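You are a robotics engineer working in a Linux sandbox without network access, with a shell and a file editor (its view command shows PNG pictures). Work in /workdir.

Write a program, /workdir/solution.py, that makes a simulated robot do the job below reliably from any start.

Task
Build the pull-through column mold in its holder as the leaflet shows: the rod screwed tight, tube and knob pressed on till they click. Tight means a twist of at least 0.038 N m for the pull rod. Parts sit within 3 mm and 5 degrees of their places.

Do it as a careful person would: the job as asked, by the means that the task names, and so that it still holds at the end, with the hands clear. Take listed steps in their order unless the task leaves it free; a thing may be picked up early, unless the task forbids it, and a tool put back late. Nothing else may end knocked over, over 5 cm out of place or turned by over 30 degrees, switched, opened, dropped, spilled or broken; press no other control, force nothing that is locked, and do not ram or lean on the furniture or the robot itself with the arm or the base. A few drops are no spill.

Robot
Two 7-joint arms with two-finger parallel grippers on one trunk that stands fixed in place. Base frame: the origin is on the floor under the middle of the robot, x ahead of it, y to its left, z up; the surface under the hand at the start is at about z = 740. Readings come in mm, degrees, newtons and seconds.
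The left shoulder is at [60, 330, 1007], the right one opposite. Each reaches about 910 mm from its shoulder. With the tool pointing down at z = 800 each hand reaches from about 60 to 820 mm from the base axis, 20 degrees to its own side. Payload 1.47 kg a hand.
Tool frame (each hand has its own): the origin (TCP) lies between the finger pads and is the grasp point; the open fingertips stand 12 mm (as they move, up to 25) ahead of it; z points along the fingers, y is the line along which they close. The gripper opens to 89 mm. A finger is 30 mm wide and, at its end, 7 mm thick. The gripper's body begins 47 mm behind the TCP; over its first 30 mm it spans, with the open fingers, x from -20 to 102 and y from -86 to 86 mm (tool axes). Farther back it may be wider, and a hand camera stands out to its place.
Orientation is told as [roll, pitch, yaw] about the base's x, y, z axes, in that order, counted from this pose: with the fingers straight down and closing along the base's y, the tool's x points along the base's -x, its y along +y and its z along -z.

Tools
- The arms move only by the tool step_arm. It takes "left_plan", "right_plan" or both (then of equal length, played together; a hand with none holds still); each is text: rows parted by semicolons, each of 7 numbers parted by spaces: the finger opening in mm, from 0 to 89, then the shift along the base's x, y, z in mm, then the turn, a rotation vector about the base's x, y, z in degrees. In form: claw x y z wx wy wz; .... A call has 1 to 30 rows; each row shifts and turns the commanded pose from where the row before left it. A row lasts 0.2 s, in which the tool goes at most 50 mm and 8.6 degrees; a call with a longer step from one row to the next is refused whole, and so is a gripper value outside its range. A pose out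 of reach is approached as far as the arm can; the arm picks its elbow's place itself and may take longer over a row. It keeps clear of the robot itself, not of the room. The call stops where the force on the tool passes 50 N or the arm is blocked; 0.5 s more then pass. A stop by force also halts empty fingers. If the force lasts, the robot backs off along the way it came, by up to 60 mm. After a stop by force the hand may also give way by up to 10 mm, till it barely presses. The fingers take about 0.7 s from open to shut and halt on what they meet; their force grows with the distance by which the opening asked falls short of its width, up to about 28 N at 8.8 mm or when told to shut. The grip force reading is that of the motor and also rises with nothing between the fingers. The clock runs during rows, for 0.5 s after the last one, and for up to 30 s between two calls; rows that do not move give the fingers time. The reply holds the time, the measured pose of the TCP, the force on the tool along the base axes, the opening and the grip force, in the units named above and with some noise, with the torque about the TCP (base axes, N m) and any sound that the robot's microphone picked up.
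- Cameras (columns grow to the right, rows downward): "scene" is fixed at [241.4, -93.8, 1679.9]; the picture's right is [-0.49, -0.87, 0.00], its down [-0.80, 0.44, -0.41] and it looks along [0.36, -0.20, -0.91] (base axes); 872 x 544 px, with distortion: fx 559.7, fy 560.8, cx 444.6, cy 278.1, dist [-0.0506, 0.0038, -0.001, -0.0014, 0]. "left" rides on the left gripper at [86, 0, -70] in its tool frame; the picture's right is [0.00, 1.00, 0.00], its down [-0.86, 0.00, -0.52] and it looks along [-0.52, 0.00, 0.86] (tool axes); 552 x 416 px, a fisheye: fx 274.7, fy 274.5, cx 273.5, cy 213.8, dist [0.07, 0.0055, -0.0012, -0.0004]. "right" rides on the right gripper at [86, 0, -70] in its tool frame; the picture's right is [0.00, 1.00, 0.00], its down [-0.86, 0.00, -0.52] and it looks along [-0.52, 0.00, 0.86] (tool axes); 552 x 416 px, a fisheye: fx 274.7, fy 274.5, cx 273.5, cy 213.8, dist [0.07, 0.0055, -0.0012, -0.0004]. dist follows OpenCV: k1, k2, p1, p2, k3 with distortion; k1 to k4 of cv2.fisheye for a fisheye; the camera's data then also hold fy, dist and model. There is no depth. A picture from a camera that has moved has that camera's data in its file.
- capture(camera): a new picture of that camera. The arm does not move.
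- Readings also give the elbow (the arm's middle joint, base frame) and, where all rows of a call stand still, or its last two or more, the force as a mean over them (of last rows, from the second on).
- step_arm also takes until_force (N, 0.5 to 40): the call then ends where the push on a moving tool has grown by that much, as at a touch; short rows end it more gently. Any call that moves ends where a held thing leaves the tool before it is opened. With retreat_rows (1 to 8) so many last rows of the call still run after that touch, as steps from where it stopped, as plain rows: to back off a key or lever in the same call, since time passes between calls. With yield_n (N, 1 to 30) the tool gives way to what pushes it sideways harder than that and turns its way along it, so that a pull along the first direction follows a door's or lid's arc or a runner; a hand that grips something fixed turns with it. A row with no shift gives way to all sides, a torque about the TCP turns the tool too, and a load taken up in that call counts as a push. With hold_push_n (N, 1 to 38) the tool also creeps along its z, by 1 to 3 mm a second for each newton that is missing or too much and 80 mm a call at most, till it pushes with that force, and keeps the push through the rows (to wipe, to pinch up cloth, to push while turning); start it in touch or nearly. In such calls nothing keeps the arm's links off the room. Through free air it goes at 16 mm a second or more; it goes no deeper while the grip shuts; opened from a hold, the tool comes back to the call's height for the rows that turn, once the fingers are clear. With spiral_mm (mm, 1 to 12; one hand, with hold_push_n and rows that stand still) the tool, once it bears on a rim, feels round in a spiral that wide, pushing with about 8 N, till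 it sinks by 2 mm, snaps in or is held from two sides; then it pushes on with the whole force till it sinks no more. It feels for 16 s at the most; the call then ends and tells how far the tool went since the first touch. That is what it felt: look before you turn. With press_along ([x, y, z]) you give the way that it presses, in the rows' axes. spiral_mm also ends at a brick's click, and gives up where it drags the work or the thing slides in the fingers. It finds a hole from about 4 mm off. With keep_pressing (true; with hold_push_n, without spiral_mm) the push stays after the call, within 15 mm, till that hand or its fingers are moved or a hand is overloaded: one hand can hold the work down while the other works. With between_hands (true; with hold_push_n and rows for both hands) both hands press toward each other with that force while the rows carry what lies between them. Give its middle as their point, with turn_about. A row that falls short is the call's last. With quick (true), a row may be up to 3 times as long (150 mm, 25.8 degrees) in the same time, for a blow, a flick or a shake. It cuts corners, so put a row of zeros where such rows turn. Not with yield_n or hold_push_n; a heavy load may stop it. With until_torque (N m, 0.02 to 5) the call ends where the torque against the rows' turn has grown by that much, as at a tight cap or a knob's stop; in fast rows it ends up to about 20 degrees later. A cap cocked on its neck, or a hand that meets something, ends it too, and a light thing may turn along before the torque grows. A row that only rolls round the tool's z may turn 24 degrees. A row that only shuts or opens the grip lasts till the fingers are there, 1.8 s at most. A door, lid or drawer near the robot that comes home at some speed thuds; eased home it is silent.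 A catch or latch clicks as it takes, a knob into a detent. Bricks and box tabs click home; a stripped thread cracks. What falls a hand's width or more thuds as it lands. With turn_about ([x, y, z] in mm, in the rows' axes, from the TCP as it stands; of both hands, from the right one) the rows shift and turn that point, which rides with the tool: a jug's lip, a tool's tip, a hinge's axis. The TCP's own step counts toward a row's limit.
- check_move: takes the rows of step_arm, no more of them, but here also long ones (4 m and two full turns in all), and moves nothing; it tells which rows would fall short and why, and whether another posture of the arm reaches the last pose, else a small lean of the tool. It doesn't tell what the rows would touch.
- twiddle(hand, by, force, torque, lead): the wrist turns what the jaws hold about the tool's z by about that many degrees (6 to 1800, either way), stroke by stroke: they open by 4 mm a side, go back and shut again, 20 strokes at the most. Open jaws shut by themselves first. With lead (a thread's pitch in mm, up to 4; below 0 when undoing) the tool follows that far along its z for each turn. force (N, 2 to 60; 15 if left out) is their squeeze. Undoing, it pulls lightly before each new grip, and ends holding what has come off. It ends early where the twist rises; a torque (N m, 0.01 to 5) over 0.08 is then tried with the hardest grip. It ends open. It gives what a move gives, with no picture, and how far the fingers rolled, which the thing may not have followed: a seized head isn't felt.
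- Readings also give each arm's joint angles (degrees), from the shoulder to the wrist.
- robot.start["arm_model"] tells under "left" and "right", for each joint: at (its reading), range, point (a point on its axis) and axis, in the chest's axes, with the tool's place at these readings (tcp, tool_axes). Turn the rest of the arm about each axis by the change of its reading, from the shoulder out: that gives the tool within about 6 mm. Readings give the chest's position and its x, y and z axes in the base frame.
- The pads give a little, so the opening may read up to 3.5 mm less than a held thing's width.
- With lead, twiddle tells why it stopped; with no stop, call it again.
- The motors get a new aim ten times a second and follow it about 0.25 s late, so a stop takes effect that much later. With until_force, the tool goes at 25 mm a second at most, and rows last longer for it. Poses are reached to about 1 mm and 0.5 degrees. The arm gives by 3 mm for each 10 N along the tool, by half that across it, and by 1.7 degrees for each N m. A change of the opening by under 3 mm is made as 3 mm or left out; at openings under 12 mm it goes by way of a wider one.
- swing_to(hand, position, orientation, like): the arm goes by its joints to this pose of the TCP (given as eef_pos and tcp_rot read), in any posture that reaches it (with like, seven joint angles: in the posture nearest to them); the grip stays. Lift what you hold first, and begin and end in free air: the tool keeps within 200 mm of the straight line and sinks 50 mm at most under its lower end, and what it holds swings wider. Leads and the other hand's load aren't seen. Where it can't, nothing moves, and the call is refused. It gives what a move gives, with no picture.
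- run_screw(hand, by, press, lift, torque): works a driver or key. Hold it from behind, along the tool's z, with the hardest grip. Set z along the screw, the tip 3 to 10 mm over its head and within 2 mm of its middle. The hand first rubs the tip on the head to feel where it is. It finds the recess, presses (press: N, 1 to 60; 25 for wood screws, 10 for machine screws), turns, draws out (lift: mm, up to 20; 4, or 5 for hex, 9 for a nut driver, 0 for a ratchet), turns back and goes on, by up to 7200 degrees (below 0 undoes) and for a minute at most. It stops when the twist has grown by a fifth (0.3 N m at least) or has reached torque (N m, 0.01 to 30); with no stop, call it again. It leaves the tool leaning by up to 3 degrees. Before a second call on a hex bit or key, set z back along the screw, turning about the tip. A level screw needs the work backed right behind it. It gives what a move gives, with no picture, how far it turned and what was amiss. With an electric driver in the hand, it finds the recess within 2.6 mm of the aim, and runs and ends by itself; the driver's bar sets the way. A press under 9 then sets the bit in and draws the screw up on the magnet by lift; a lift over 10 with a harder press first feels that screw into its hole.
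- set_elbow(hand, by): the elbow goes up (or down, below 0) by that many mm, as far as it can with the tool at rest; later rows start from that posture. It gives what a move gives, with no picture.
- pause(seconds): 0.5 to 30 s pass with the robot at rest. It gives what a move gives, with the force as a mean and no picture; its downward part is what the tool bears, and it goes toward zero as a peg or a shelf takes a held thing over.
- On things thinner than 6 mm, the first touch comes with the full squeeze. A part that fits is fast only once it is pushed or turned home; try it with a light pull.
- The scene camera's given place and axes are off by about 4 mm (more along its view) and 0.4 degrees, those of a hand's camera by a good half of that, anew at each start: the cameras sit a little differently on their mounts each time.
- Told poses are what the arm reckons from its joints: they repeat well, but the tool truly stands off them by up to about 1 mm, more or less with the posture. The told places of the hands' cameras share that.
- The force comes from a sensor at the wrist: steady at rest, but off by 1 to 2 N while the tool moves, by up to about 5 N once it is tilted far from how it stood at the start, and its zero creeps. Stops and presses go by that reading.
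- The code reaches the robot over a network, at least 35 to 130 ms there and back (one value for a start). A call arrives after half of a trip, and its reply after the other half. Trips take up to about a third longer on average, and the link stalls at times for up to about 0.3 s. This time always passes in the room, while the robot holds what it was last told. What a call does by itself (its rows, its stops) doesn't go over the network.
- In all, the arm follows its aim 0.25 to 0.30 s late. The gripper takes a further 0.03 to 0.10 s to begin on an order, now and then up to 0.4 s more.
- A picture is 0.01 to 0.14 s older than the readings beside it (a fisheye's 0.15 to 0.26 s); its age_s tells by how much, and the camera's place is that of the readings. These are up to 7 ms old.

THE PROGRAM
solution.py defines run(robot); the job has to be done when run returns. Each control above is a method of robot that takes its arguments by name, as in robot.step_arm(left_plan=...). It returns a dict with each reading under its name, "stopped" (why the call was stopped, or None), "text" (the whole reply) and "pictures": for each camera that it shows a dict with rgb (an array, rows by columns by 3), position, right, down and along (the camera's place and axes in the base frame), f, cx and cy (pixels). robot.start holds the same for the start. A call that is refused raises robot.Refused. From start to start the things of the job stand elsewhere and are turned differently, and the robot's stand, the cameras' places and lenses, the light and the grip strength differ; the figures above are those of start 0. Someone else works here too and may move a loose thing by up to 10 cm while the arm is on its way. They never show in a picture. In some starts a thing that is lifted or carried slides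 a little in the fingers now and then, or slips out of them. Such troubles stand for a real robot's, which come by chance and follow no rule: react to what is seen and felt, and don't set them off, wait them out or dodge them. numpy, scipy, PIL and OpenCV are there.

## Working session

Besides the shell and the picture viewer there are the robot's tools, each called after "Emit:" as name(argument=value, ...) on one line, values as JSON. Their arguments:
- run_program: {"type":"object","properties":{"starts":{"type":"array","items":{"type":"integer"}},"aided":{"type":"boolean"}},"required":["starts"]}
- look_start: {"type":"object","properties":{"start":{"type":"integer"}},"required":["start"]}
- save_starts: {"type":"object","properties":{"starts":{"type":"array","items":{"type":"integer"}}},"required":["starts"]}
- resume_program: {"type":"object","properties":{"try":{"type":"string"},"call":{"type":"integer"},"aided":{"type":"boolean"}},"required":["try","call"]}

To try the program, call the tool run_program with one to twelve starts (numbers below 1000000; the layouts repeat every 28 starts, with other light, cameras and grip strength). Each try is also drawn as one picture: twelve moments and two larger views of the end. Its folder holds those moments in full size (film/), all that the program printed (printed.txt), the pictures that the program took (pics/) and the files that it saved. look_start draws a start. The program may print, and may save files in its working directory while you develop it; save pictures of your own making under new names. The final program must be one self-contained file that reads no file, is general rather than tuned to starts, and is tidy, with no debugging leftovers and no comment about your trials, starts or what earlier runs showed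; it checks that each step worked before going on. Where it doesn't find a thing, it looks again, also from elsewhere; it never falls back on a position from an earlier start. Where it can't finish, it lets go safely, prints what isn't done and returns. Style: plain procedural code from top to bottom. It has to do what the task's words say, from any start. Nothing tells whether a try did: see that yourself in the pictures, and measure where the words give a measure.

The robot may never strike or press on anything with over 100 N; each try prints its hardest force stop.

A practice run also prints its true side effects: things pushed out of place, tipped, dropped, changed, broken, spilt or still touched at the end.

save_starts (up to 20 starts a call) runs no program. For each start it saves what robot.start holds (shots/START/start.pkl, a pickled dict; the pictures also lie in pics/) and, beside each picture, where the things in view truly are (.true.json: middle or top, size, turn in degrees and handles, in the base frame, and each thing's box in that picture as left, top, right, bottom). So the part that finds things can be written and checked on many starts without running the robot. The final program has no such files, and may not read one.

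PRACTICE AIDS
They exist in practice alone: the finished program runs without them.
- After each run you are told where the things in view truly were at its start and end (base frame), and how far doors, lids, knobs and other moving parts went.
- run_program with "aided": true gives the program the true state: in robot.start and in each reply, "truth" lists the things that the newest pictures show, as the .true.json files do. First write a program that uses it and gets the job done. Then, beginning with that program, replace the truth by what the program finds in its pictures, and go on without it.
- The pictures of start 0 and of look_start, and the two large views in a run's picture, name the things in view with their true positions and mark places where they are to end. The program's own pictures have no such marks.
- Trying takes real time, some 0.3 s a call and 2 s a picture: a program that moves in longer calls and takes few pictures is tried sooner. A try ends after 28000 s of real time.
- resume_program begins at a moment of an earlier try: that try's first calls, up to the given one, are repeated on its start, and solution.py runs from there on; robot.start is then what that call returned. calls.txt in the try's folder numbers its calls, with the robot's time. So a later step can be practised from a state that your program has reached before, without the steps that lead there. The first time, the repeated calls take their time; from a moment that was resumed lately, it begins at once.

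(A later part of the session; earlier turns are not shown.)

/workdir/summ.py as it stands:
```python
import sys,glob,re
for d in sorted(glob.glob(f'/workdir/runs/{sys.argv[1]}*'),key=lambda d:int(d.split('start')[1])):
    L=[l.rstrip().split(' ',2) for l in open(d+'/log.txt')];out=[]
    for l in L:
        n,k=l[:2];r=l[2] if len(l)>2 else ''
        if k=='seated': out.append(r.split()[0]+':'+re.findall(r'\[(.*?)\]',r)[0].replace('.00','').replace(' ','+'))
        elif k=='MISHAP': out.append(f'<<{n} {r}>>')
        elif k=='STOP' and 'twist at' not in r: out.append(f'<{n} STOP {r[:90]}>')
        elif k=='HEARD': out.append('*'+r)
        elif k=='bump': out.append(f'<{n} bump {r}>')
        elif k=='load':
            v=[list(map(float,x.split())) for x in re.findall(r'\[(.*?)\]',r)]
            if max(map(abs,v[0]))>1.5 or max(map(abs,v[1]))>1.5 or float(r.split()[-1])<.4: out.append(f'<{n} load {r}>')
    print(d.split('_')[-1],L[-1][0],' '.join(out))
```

Emit:
run_program(starts=[1,2,3,4,5,6])

```text
start 1: the program ran to its end; ended at 503 s after 222 calls; force stops 0; side effects: none; picture: runs/020_start1/film.png
truly, at the start (base frame, mm): foot cup middle [592.0, -152.0, 752.0], turned -55.0 degrees; pattern screen middle [441.0, -313.0, 750.0], turned -174.0 degrees; guide lid middle [472.0, -178.0, 748.0], turned -34.0 degrees; pouring cone middle [598.0, -538.0, 757.0], turned 33.0 degrees; pull rod middle [562.0, -404.0, 821.0], turned 91.0 degrees; square tube middle [354.0, -157.0, 765.0], turned 95.0 degrees; pull knob middle [618.0, -590.0, 751.0], turned 30.0 degrees; bottle cap middle [543.0, 30.0, 755.0], turned 90.0 degrees; bottle cap middle [608.0, 30.0, 755.0], turned 90.0 degrees; dripper middle [483.0, 60.0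, 752.0], turned 90.0 degrees; bottle cap middle [673.0, 30.0, 755.0], turned 90.0 degrees; dripper middle [483.0, 120.0, 752.0], turned 90.0 degrees; dripper middle [483.0, 180.0, 752.0], turned 90.0 degrees; parts block middle [563.0, -436.0, 755.0], turned -89.0 degrees; scent bottle leaflet middle [882.0, 220.0, 873.0], turned -90.0 degrees
truly, at the end (base frame, mm): foot cup middle [566.0, -262.0, 772.0], turned -88.0 degrees; pattern screen middle [567.0, -262.0, 775.0], turned -177.0 degrees; guide lid middle [472.0, -178.0, 748.0], turned -34.0 degrees; pouring cone middle [598.0, -538.0, 757.0], turned 33.0 degrees; pull rod middle [567.0, -262.0, 853.0], turned 96.0 degrees; square tube middle [566.0, -262.0, 819.0], turned -88.0 degrees; pull knob middle [618.0, -590.0, 751.0], turned 30.0 degrees; parts block middle [563.0, -436.0, 755.0], turned -89.0 degrees; rosemary scent bottle middle [498.0, 395.0, 788.0], turned -87.0 degrees; column mold leaflet middle [822.0, -396.0, 873.0], turned -84.0 degrees; spearmint scent bottle middle [588.0, 415.0, 788.0], turned -86.0 degrees; dripper middle [483.0, 180.0, 752.0], turned 90.0 degrees; notched rail middle [473.0, 605.0, 750.0], turned -90.0 degrees; eucalyptus scent bottle middle [683.0, 385.0, 788.0], turned -96.0 degrees; notched rail middle [525.0, 605.0, 750.0], turned -90.0 degrees; dripper middle [483.0, 120.0, 752.0], turned 90.0 degrees
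Mishap: the tube is not to be seen in its seat.
Mishap: the tube is not to be seen.
Mishap: the tube is not to be seen.
Not in place: tube, lid, cone, knob

start 2: the program ran to its end; ended at 563 s after 277 calls; force stops 0; side effects: none; picture: runs/020_start2/film.png
truly, at the start (base frame, mm): foot cup middle [556.0, -433.0, 752.0], turned 57.0 degrees; pattern screen middle [774.0, -230.0, 750.0], turned -15.0 degrees; guide lid middle [485.0, -186.0, 748.0], turned -128.0 degrees; pouring cone middle [758.0, -521.0, 762.0], turned 165.0 degrees; pull rod middle [646.0, -409.0, 821.0], turned 103.0 degrees; square tube middle [529.0, -306.0, 765.0], turned 63.0 degrees; pull knob middle [543.0, -549.0, 751.0], turned -177.0 degrees; dripper middle [533.0, 60.0, 752.0], turned 90.0 degrees; bottle cap middle [593.0, 30.0, 755.0], turned 90.0 degrees; dripper middle [533.0, 120.0, 752.0], turned 90.0 degrees; bottle cap middle [658.0, 30.0, 755.0], turned 90.0 degrees; dripper middle [533.0, 180.0, 752.0], turned 90.0 degrees; parts block middle [654.0, -440.0, 755.0], turned -77.0 degrees; bottle cap middle [723.0, 30.0, 755.0], turned 90.0 degrees
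truly, at the end (base frame, mm): foot cup middle [638.0, -280.0, 762.0], turned 90.0 degrees; pattern screen middle [639.0, -282.0, 766.0], turned 90.0 degrees; guide lid middle [485.0, -186.0, 748.0], turned -128.0 degrees; pouring cone middle [758.0, -521.0, 762.0], turned 165.0 degrees; pull rod middle [639.0, -287.0, 844.0], turned 104.0 degrees; square tube middle [639.0, -292.0, 815.0], turned 90.0 degrees; pull knob middle [543.0, -549.0, 751.0], turned -177.0 degrees; parts block middle [654.0, -440.0, 755.0], turned -77.0 degrees; column mold leaflet middle [927.0, -285.0, 873.0], turned -90.0 degrees; rosemary scent bottle middle [548.0, 395.0, 788.0], turned -87.0 degrees; spearmint scent bottle middle [638.0, 415.0, 788.0], turned -86.0 degrees; bottle cap middle [658.0, 30.0, 755.0], turned 90.0 degrees; bottle cap middle [593.0, 30.0, 755.0], turned 90.0 degrees; bottle cap middle [723.0, 30.0, 755.0], turned 90.0 degrees; dripper middle [533.0, 180.0, 752.0], turned 90.0 degrees; notched rail middle [523.0, 605.0, 750.0], turned -90.0 degrees
Mishap: the tube is not to be seen in its seat.
Mishap: the tube is no longer where it was.
Mishap: the tube is not to be seen in its seat.
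Not in place: tube, lid, cone, knob

start 3: the program ran to its end; ended at 529 s after 433 calls; force stops 0; side effects: cm cup is still touched; picture: runs/020_start3/film.png
truly, at the start (base frame, mm): foot cup middle [586.0, -159.0, 752.0], turned -99.0 degrees; pattern screen middle [488.0, -151.0, 750.0], turned 146.0 degrees; guide lid middle [593.0, -570.0, 748.0], turned 114.0 degrees; pouring cone middle [518.0, -368.0, 762.0], turned -21.0 degrees; pull rod middle [647.0, -398.0, 821.0], turned 83.0 degrees; square tube middle [648.0, -57.0, 765.0], turned 2.0 degrees; pull knob middle [555.0, -92.0, 751.0], turned -101.0 degrees; bottle cap middle [543.0, 30.0, 755.0], turned 90.0 degrees; dripper middle [483.0, 60.0, 752.0], turned 90.0 degrees; dripper middle [483.0, 120.0, 752.0], turned 90.0 degrees; bottle cap middle [608.0, 30.0, 755.0], turned 90.0 degrees; dripper middle [483.0, 180.0, 752.0], turned 90.0 degrees; bottle cap middle [673.0, 30.0, 755.0], turned 90.0 degrees; parts block middle [643.0, -430.0, 755.0], turned -97.0 degrees
truly, at the end (base frame, mm): foot cup middle [591.0, -279.0, 1016.0], turned -179.0 degrees; pattern screen middle [488.0, -151.0, 750.0], turned 146.0 degrees; guide lid middle [593.0, -570.0, 748.0], turned 114.0 degrees; pouring cone middle [518.0, -368.0, 762.0], turned -21.0 degrees; pull rod middle [647.0, -398.0, 821.0], turned 83.0 degrees; square tube middle [648.0, -57.0, 765.0], turned 2.0 degrees; pull knob middle [555.0, -92.0, 751.0], turned -101.0 degrees; parts block middle [643.0, -430.0, 755.0], turned -97.0 degrees; column mold leaflet middle [834.0, -383.0, 873.0], turned -77.0 degrees; rosemary scent bottle middle [498.0, 395.0, 788.0], turned -87.0 degrees; spearmint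 scent bottle middle [588.0, 415.0, 788.0], turned -86.0 degrees; dripper middle [483.0, 180.0, 752.0], turned 90.0 degrees; bottle cap middle [608.0, 30.0, 755.0], turned 90.0 degrees; bottle cap middle [543.0, 30.0, 755.0], turned 90.0 degrees; notched rail middle [473.0, 605.0, 750.0], turned -90.0 degrees; bottle cap middle [673.0, 30.0, 755.0], turned 90.0 degrees
Mishap: the cup does not go into its seat.
Mishap: the fingers did not close on the cup.
Mishap: the cup does not go into its seat.
Not in place: cup, screen, rod, tube, lid, cone, knob

start 4: the program ran to its end; ended at 771 s after 402 calls; force stops 0; side effects: none; picture: runs/020_start4/film.png
truly, at the start (base frame, mm): foot cup middle [715.0, -187.0, 752.0], turned -12.0 degrees; pattern screen middle [726.0, -28.0, 750.0], turned 162.0 degrees; guide lid middle [562.0, -478.0, 748.0], turned -96.0 degrees; pouring cone middle [581.0, -527.0, 762.0], turned -101.0 degrees; pull rod middle [749.0, -323.0, 821.0], turned 116.0 degrees; square tube middle [510.0, -340.0, 765.0], turned -23.0 degrees; pull knob middle [417.0, -417.0, 751.0], turned -46.0 degrees; dripper middle [533.0, 60.0, 752.0], turned 90.0 degrees; bottle cap middle [593.0, 30.0, 755.0], turned 90.0 degrees; dripper middle [533.0, 120.0, 752.0], turned 90.0 degrees; bottle cap middle [658.0, 30.0, 755.0], turned 90.0 degrees; dripper middle [533.0, 180.0, 752.0], turned 90.0 degrees; bottle cap middle [723.0, 30.0, 755.0], turned 90.0 degrees
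truly, at the end (base frame, mm): foot cup middle [638.0, -280.0, 762.0], turned 0.0 degrees; pattern screen middle [638.0, -280.0, 765.0], turned -179.0 degrees; guide lid middle [479.0, -211.0, 748.0], turned -90.0 degrees; pouring cone middle [599.0, -539.0, 757.0], turned -145.0 degrees; pull rod middle [638.0, -280.0, 843.0], turned 117.0 degrees; square tube middle [638.0, -280.0, 809.0], turned 90.0 degrees; pull knob middle [417.0, -417.0, 751.0], turned -46.0 degrees; rosemary scent bottle middle [548.0, 395.0, 788.0], turned -87.0 degrees; parts block middle [763.0, -351.0, 755.0], turned -64.0 degrees; spearmint scent bottle middle [638.0, 415.0, 788.0], turned -86.0 degrees; dripper middle [533.0, 180.0, 752.0], turned 90.0 degrees; bottle cap middle [593.0, 30.0, 755.0], turned 90.0 degrees; notched rail middle [523.0, 605.0, 750.0], turned -90.0 degrees
Mishap: the lid has slipped from the fingers.
Mishap: the lid has slipped from the fingers.
Mishap: the lid has slipped from the fingers.
Not in place: lid, cone, knob

start 5: the program ran to its end; ended at 600 s after 305 calls; force stops 0; side effects: none; picture: runs/020_start5/film.png
truly, at the start (base frame, mm): foot cup middle [436.0, -177.0, 752.0], turned 53.0 degrees; pattern screen middle [676.0, -215.0, 750.0], turned -73.0 degrees; guide lid middle [532.0, -121.0, 748.0], turned -26.0 degrees; pouring cone middle [696.0, -411.0, 762.0], turned 36.0 degrees; pull rod middle [620.0, -412.0, 821.0], turned 90.0 degrees; square tube middle [678.0, -71.0, 765.0], turned 148.0 degrees; pull knob middle [487.0, -308.0, 751.0], turned -175.0 degrees; bottle cap middle [543.0, 30.0, 755.0], turned 90.0 degrees; dripper middle [483.0, 60.0, 752.0], turned 90.0 degrees; dripper middle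 [483.0, 120.0, 752.0], turned 90.0 degrees; bottle cap middle [608.0, 30.0, 755.0], turned 90.0 degrees; dripper middle [483.0, 180.0, 752.0], turned 90.0 degrees; parts block middle [620.0, -444.0, 755.0], turned -90.0 degrees; bottle cap middle [673.0, 30.0, 755.0], turned 90.0 degrees
truly, at the end (base frame, mm): foot cup middle [588.0, -280.0, 762.0], turned 90.0 degrees; pattern screen middle [589.0, -280.0, 765.0], turned -89.0 degrees; guide lid middle [588.0, -280.0, 861.0], turned 0.0 degrees; pouring cone middle [588.0, -281.0, 877.0], turned 36.0 degrees; pull rod middle [589.0, -280.0, 843.0], turned 92.0 degrees; square tube middle [588.0, -280.0, 809.0], turned 90.0 degrees; pull knob middle [589.0, -280.0, 921.0], turned -157.0 degrees; parts block middle [620.0, -444.0, 755.0], turned -90.0 degrees; rosemary scent bottle middle [498.0, 395.0, 788.0], turned -87.0 degrees; column mold leaflet middle [882.0, -280.0, 873.0], turned -90.0 degrees; spearmint scent bottle middle [588.0, 415.0, 788.0], turned -86.0 degrees; dripper middle [483.0, 180.0, 752.0], turned 90.0 degrees; bottle cap middle [608.0, 30.0, 755.0], turned 90.0 degrees; bottle cap middle [543.0, 30.0, 755.0], turned 90.0 degrees; notched rail middle [473.0, 605.0, 750.0], turned -90.0 degrees; bottle cap middle [673.0, 30.0, 755.0], turned 90.0 degrees
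The column mold is built.

start 6: the program ran to its end; ended at 532 s after 258 calls; force stops 0; side effects: none; picture: runs/020_start6/film.png
truly, at the start (base frame, mm): foot cup middle [671.0, -443.0, 752.0], turned -120.0 degrees; pattern screen middle [428.0, -332.0, 750.0], turned -29.0 degrees; guide lid middle [594.0, -90.0, 748.0], turned -45.0 degrees; pouring cone middle [506.0, -295.0, 762.0], turned 34.0 degrees; pull rod middle [567.0, -441.0, 821.0], turned 87.0 degrees; square tube middle [404.0, -163.0, 765.0], turned 175.0 degrees; pull knob middle [548.0, -182.0, 751.0], turned -41.0 degrees; dripper middle [483.0, 60.0, 752.0], turned 90.0 degrees; bottle cap middle [543.0, 30.0, 755.0], turned 90.0 degrees; parts block middle [566.0, -473.0, 755.0], turned -93.0 degrees; dripper middle [483.0, 120.0, 752.0], turned 90.0 degrees; bottle cap middle [608.0, 30.0, 755.0], turned 90.0 degrees; dripper middle [483.0, 180.0, 752.0], turned 90.0 degrees; bottle cap middle [673.0, 30.0, 755.0], turned 90.0 degrees
truly, at the end (base frame, mm): foot cup middle [588.0, -280.0, 762.0], turned -90.0 degrees; pattern screen middle [588.0, -280.0, 765.0], turned 0.0 degrees; guide lid middle [594.0, -90.0, 748.0], turned -45.0 degrees; pouring cone middle [506.0, -295.0, 762.0], turned 34.0 degrees; pull rod middle [588.0, -280.0, 843.0], turned 87.0 degrees; square tube middle [584.0, -268.0, 825.0], turned -87.0 degrees; pull knob middle [548.0, -182.0, 751.0], turned -41.0 degrees; rosemary scent bottle middle [498.0, 395.0, 788.0], turned -87.0 degrees; parts block middle [565.0, -473.0, 755.0], turned -92.0 degrees; column mold leaflet middle [871.0, -292.0, 873.0], turned -88.0 degrees; spearmint scent bottle middle [588.0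, 415.0, 788.0], turned -86.0 degrees; dripper middle [483.0, 180.0, 752.0], turned 90.0 degrees; bottle cap middle [608.0, 30.0, 755.0], turned 90.0 degrees; bottle cap middle [543.0, 30.0, 755.0], turned 90.0 degrees; notched rail middle [473.0, 605.0, 750.0], turned -90.0 degrees; bottle cap middle [673.0, 30.0, 755.0], turned 90.0 degrees
Mishap: the fingers met something on their way to the cup.
Mishap: the tube has not clicked home.
Mishap: the tube is not to be seen in its seat.
Not in place: tube, lid, cone, knob
```

```bash
cd /workdir; python summ.py 020 | cut -c1-900
```

```text
start1 221 cup:1 screen:0 rod:0 tube:2 *snap <<184 the tube is not to be seen in its seat>> <<202 the tube is not to be seen>> <<221 the tube is not to be seen>>
start2 276 cup:2 screen:0 rod:0 tube:2 <<204 the tube is not to be seen in its seat>> <<226 the tube is no longer where it was>> <<276 the tube is not to be seen in its seat>>
start3 432 <<207 the cup does not go into its seat>> <<244 the fingers did not close on the cup>> <<432 the cup does not go into its seat>>
start4 401 cup:7 screen:0 rod:1 <158 load tube [-0.69 -0.06 3.90] [0.02 -2.39 -0.02] 0.78> tube:0 *snap <204 STOP stopped in row 6 (right hand): the held thing left the tool; the commanded pose is now the> <<204 the lid has slipped from the fingers>> <232 STOP stopped in row 4 (right hand): the held thing left the tool; the commanded pose is now the> <<232 the lid has slipped from the fingers>> <367 load lid [-0.22 0.10 3.83] [0.04 -1.18 -0.02] 0.60> <401 STOP stopped in row 6 (right hand): the held thing left the tool; the commanded pose is now the> <<401 the lid has slipped from the fingers>>
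start5 304 cup:0 screen:1 rod:1 tube:7 *snap lid:0 cone:0+1 knob:0 *snap
start6 257 <40 bump [-0.01 0.28 -4.59] [-0.50 0.50 3.00]> <<41 the fingers met something on their way to the cup>> cup:1 screen:0 rod:2 tube:1 <211 STOP stopped in row 1 (right hand): the held thing left the tool; the commanded pose is now the> <<219 the tube has not clicked home>> <249 STOP stopped in row 1 (right hand): the held thing left the tool; the commanded pose is now the> *snap *pop <<257 the tube is not to be seen in its seat>>
```

```bash
cd /workdir; show(){ awk -v a=$2 -v b=$3 '$1>=a && $1<=b' runs/$1/log.txt | grep -v " route \| stock " | cut -c1-150; }; declare -f show > show.sh; show 020_start1 140 184; echo; show 020_start2 160 204; echo;  show 020_start6 180 219
```

```text
140 slid? 0.52 0.56 [-1.35 0.56 1.36] [-0.01 0.42 -0.10]
140 slid? 0.52 0.40 [-13.62 0.19 -19.63] [-0.08 -16.07 -0.12]
140 load tube [-0.71 0.35 0.13] [-0.02 0.08 -0.04] 0.52
140 rim cup False [-0.09 0.06 0.15 0.00 0.01 -0.00 -0.07 -0.01 0.00 -0.00 0.00 -0.00] 0.00 [0.53 0.99]
140 feel tube False 184.96 [1.82 -0.35] [-0.30 0.16] 0.01 [0.20 -0.20 -0.50]
145 slid? 0.60 0.63 [-0.69 -0.32 0.98] [0.30 0.22 0.18]
145 slid? 0.60 0.27 [-13.42 0.01 -20.34] [-0.23 -26.43 -0.24]
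145 load tube [-0.13 -0.14 0.14] [0.08 -0.00 0.07] 0.60
145 rim cup False [-0.03 -0.01 0.04 0.01 0.00 0.01 0.00 0.00 0.00 0.00 0.00 0.00] 0.00 [0.60 0.00]
145 feel tube False 32.19 [0.69 0.25] [-0.20 0.16] 0.02 [0.30 -0.20 -0.80]
150 slid? 0.58 0.62 [-0.47 0.38 1.00] [-0.02 0.33 -0.19]
150 slid? 0.58 0.20 [9.75 0.22 9.64] [0.07 -3.69 0.08]
150 load tube [-0.52 0.24 0.32] [-0.04 0.01 -0.06] 0.58
150 rim cup False [-0.12 0.03 0.14 -0.00 0.00 -0.01 0.00 0.00 0.00 0.00 0.00 0.00] 0.00 [0.60 0.00]
150 feel tube True 11.54 [0.51 0.30] [0.23 -0.05] 0.03 [-0.20 -0.30 -0.40]
152 feel tube True 10.62 [-0.17 -0.35] [-0.27 0.05] 0.04 [0.10 -0.20 0.20]
156 slid? 0.51 0.64 [0.13 0.54 0.61] [-0.16 0.33 -0.31]
156 slid? 0.51 0.19 [10.43 -0.09 9.56] [0.06 -4.04 0.27]
156 load tube [-0.10 0.08 0.18] [-0.01 0.04 -0.04] 0.51
156 seated tube -2.36 [2.00] [0.30 -0.20 0.10]
165 near_seat tube [1.10 -0.03 -0.58] [-0.35 -0.76 -0.33] (0.87 0.38) 1.36 [0.61]
169 press tube [0.00 0.00 0.00 0.00 0.00 0.00] [0.10 -0.20 0.60] 
170 press tube [0.30 0.00 -0.20 0.00 0.10 -0.00] [-0.40 -0.40 3.30] 
171 press tube [0.30 0.30 -0.40 -0.00 0.10 -0.20] [-0.90 -0.70 6.00] 
172 press tube [0.70 0.00 -0.60 -0.00 0.10 -0.20] [-1.30 -0.30 9.20] 
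173 press tube [0.90 0.10 -0.80 0.00 0.00 0.10] [-1.30 -0.40 11.90] 
174 press tube [1.00 0.20 -0.90 0.10 0.00 -0.00] [-1.80 -0.80 13.70] 
175 press tube [0.80 0.10 -1.00 0.10 0.10 -0.10] [-1.50 -0.30 16.10] 
176 HEARD snap
176 press tube [-1.30 -0.10 -10.00 0.20 0.00 0.30] [0.40 0.10 7.20] snap
184 near_seat tube [-1.28 0.17 -0.05] [0.93 0.97 0.36] (0.10 0.09) -0.63 [0.12]
184 MISHAP the tube is not to be seen in its seat

168 near_seat tube [0.95 0.28 -0.22] [-0.33 -0.86 -0.45] (0.78 0.37) 1.16 [0.61]
172 press tube [0.00 0.00 0.00 0.00 0.00 0.00] [-0.20 -0.50 -0.10] 
173 press tube [0.30 0.10 -0.20 -0.00 -0.00 -0.10] [-0.70 -0.50 2.30] 
174 press tube [0.20 -0.20 -0.30 -0.00 0.10 -0.30] [-0.70 0.10 4.70] 
175 press tube [0.40 0.80 -0.90 0.10 0.10 -0.30] [-1.50 0.30 6.50] 
176 press tube [0.80 1.30 -1.40 -0.20 0.20 -0.10] [-1.90 1.20 8.80] 
177 press tube [0.40 1.40 -1.70 -0.00 0.40 -0.10] [-0.90 2.60 10.00] 
178 press tube [0.40 1.50 -2.10 0.00 0.50 -0.20] [-0.90 3.60 11.20] 
179 press tube [0.50 2.50 -2.60 0.30 0.10 -0.20] [-1.50 5.20 14.10] 
180 press tube [0.50 2.10 -2.70 0.40 0.20 -0.30] [-1.60 6.40 15.40] 
181 press tube [0.50 -3.70 -8.50 0.10 -0.60 0.10] [0.20 2.70 10.60] 
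182 press tube [0.40 -1.20 -9.90 0.00 -0.70 0.20] [0.10 2.90 12.00] 
183 press tube [0.20 0.20 -10.20 -0.00 0.30 -0.00] [-0.60 3.90 14.20] 
184 press tube [0.60 1.00 -10.70 0.10 -0.00 -0.20] [-1.20 4.40 16.70] 
185 press tube [0.40 1.50 -10.70 -0.00 -0.00 -0.30] [-0.90 4.70 18.00] 
186 press tube [0.50 -2.70 -11.80 0.10 -0.30 0.00] [-0.60 1.50 20.90] 
187 press tube [0.90 -1.70 -12.40 -0.00 -0.60 -0.10] [-0.80 1.00 21.50] 
188 press tube [1.50 -0.80 -12.30 -0.00 -0.30 -0.30] [-1.20 0.80 24.30] 
189 press tube [1.10 -0.30 -12.10 -0.00 -0.00 -0.20] [-0.70 1.00 26.30] 
190 press tube [1.10 0.70 -12.40 -0.00 -0.00 -0.30] [-0.90 1.60 29.90] 
191 press tube [0.80 0.40 -12.70 -0.00 -0.10 -0.50] [-0.70 1.30 32.00] 
192 press tube [1.90 -0.60 -11.50 -0.00 -0.20 -0.60] [-1.00 1.00 35.30] 
193 press tube [1.30 0.30 -11.70 -0.00 -0.10 -0.30] [-0.40 1.30 37.00] 
194 press tube [0.80 -0.30 -11.70 0.10 -0.00 -0.10] [0.10 1.10 38.30] 
195 press tube [1.00 0.10 -11.80 -0.00 -0.10 -0.30] [-0.10 1.30 41.00] 
196 press tube [0.90 0.10 -11.80 0.10 -0.10 0.10] [-0.30 1.60 44.30] 
204 near_seat tube [0.24 -0.02 0.32] [-0.22 -0.23 -0.57] (0.16 0.16) -0.44 [0.29]
204 MISHAP the tube is not to be seen in its seat

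181 load tube [-0.01 0.09 0.16] [-0.06 0.02 -0.03] 0.65
181 rim cup False [-0.02 0.00 0.04 -0.01 0.00 -0.00 0.02 -0.16 -0.01 -0.00 -0.00 0.08] -0.01 [0.65 0.84]
181 feel tube False 28.89 [0.14 0.35] [-0.06 -0.20] -0.21 [-1.30 0.70 0.00]
186 load tube [-0.00 -0.00 -0.09] [-0.02 -0.01 -0.02] 0.66
186 rim cup False [0.02 -0.00 -0.03 -0.00 -0.00 -0.00 0.00 0.13 0.01 0.00 -0.00 0.00] 0.01 [0.66 0.51]
186 feel tube True 11.66 [0.30 -0.62] [0.02 0.21] -0.16 [-0.90 1.30 1.00]
190 load tube [-0.01 0.04 0.05] [-0.03 0.02 -0.01] 0.70
190 seated tube -1.51 [1.00] [-1.00 1.00 0.90]
199 near_seat tube [0.13 0.45 -0.59] [-0.18 -0.47 -0.17] (0.79 0.46) 1.25 [0.57]
203 press tube [0.00 0.00 0.00 0.00 0.00 0.00] [-0.40 -0.20 0.40] 
204 press tube [0.20 0.00 -0.20 0.00 -0.00 -0.10] [-0.80 0.10 3.30] 
205 press tube [0.20 0.10 -0.30 0.00 -0.00 -0.20] [-0.90 0.00 6.50] 
206 press tube [0.50 0.30 -0.90 0.00 0.10 -0.20] [-1.50 0.20 9.60] 
207 press tube [0.80 1.80 -1.90 -0.10 0.20 0.10] [-0.70 2.10 11.00] 
208 press tube [0.80 1.70 -2.60 0.00 0.40 -0.20] [-0.90 4.30 12.70] 
209 press tube [0.70 1.00 -3.00 0.20 0.50 -0.30] [-0.90 5.10 15.10] 
210 press tube [1.00 0.40 -3.50 0.10 0.10 -0.10] [-0.70 6.20 18.10] 
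211 STOP stopped in row 1 (right hand): the held thing left the tool; the commanded pose is now the measured one
219 near_seat tube [0.92 -0.81 -0.45] [-0.19 -0.59 -0.44] (0.83 0.45) 1.27 [0.55]
219 MISHAP the tube has not clicked home
```

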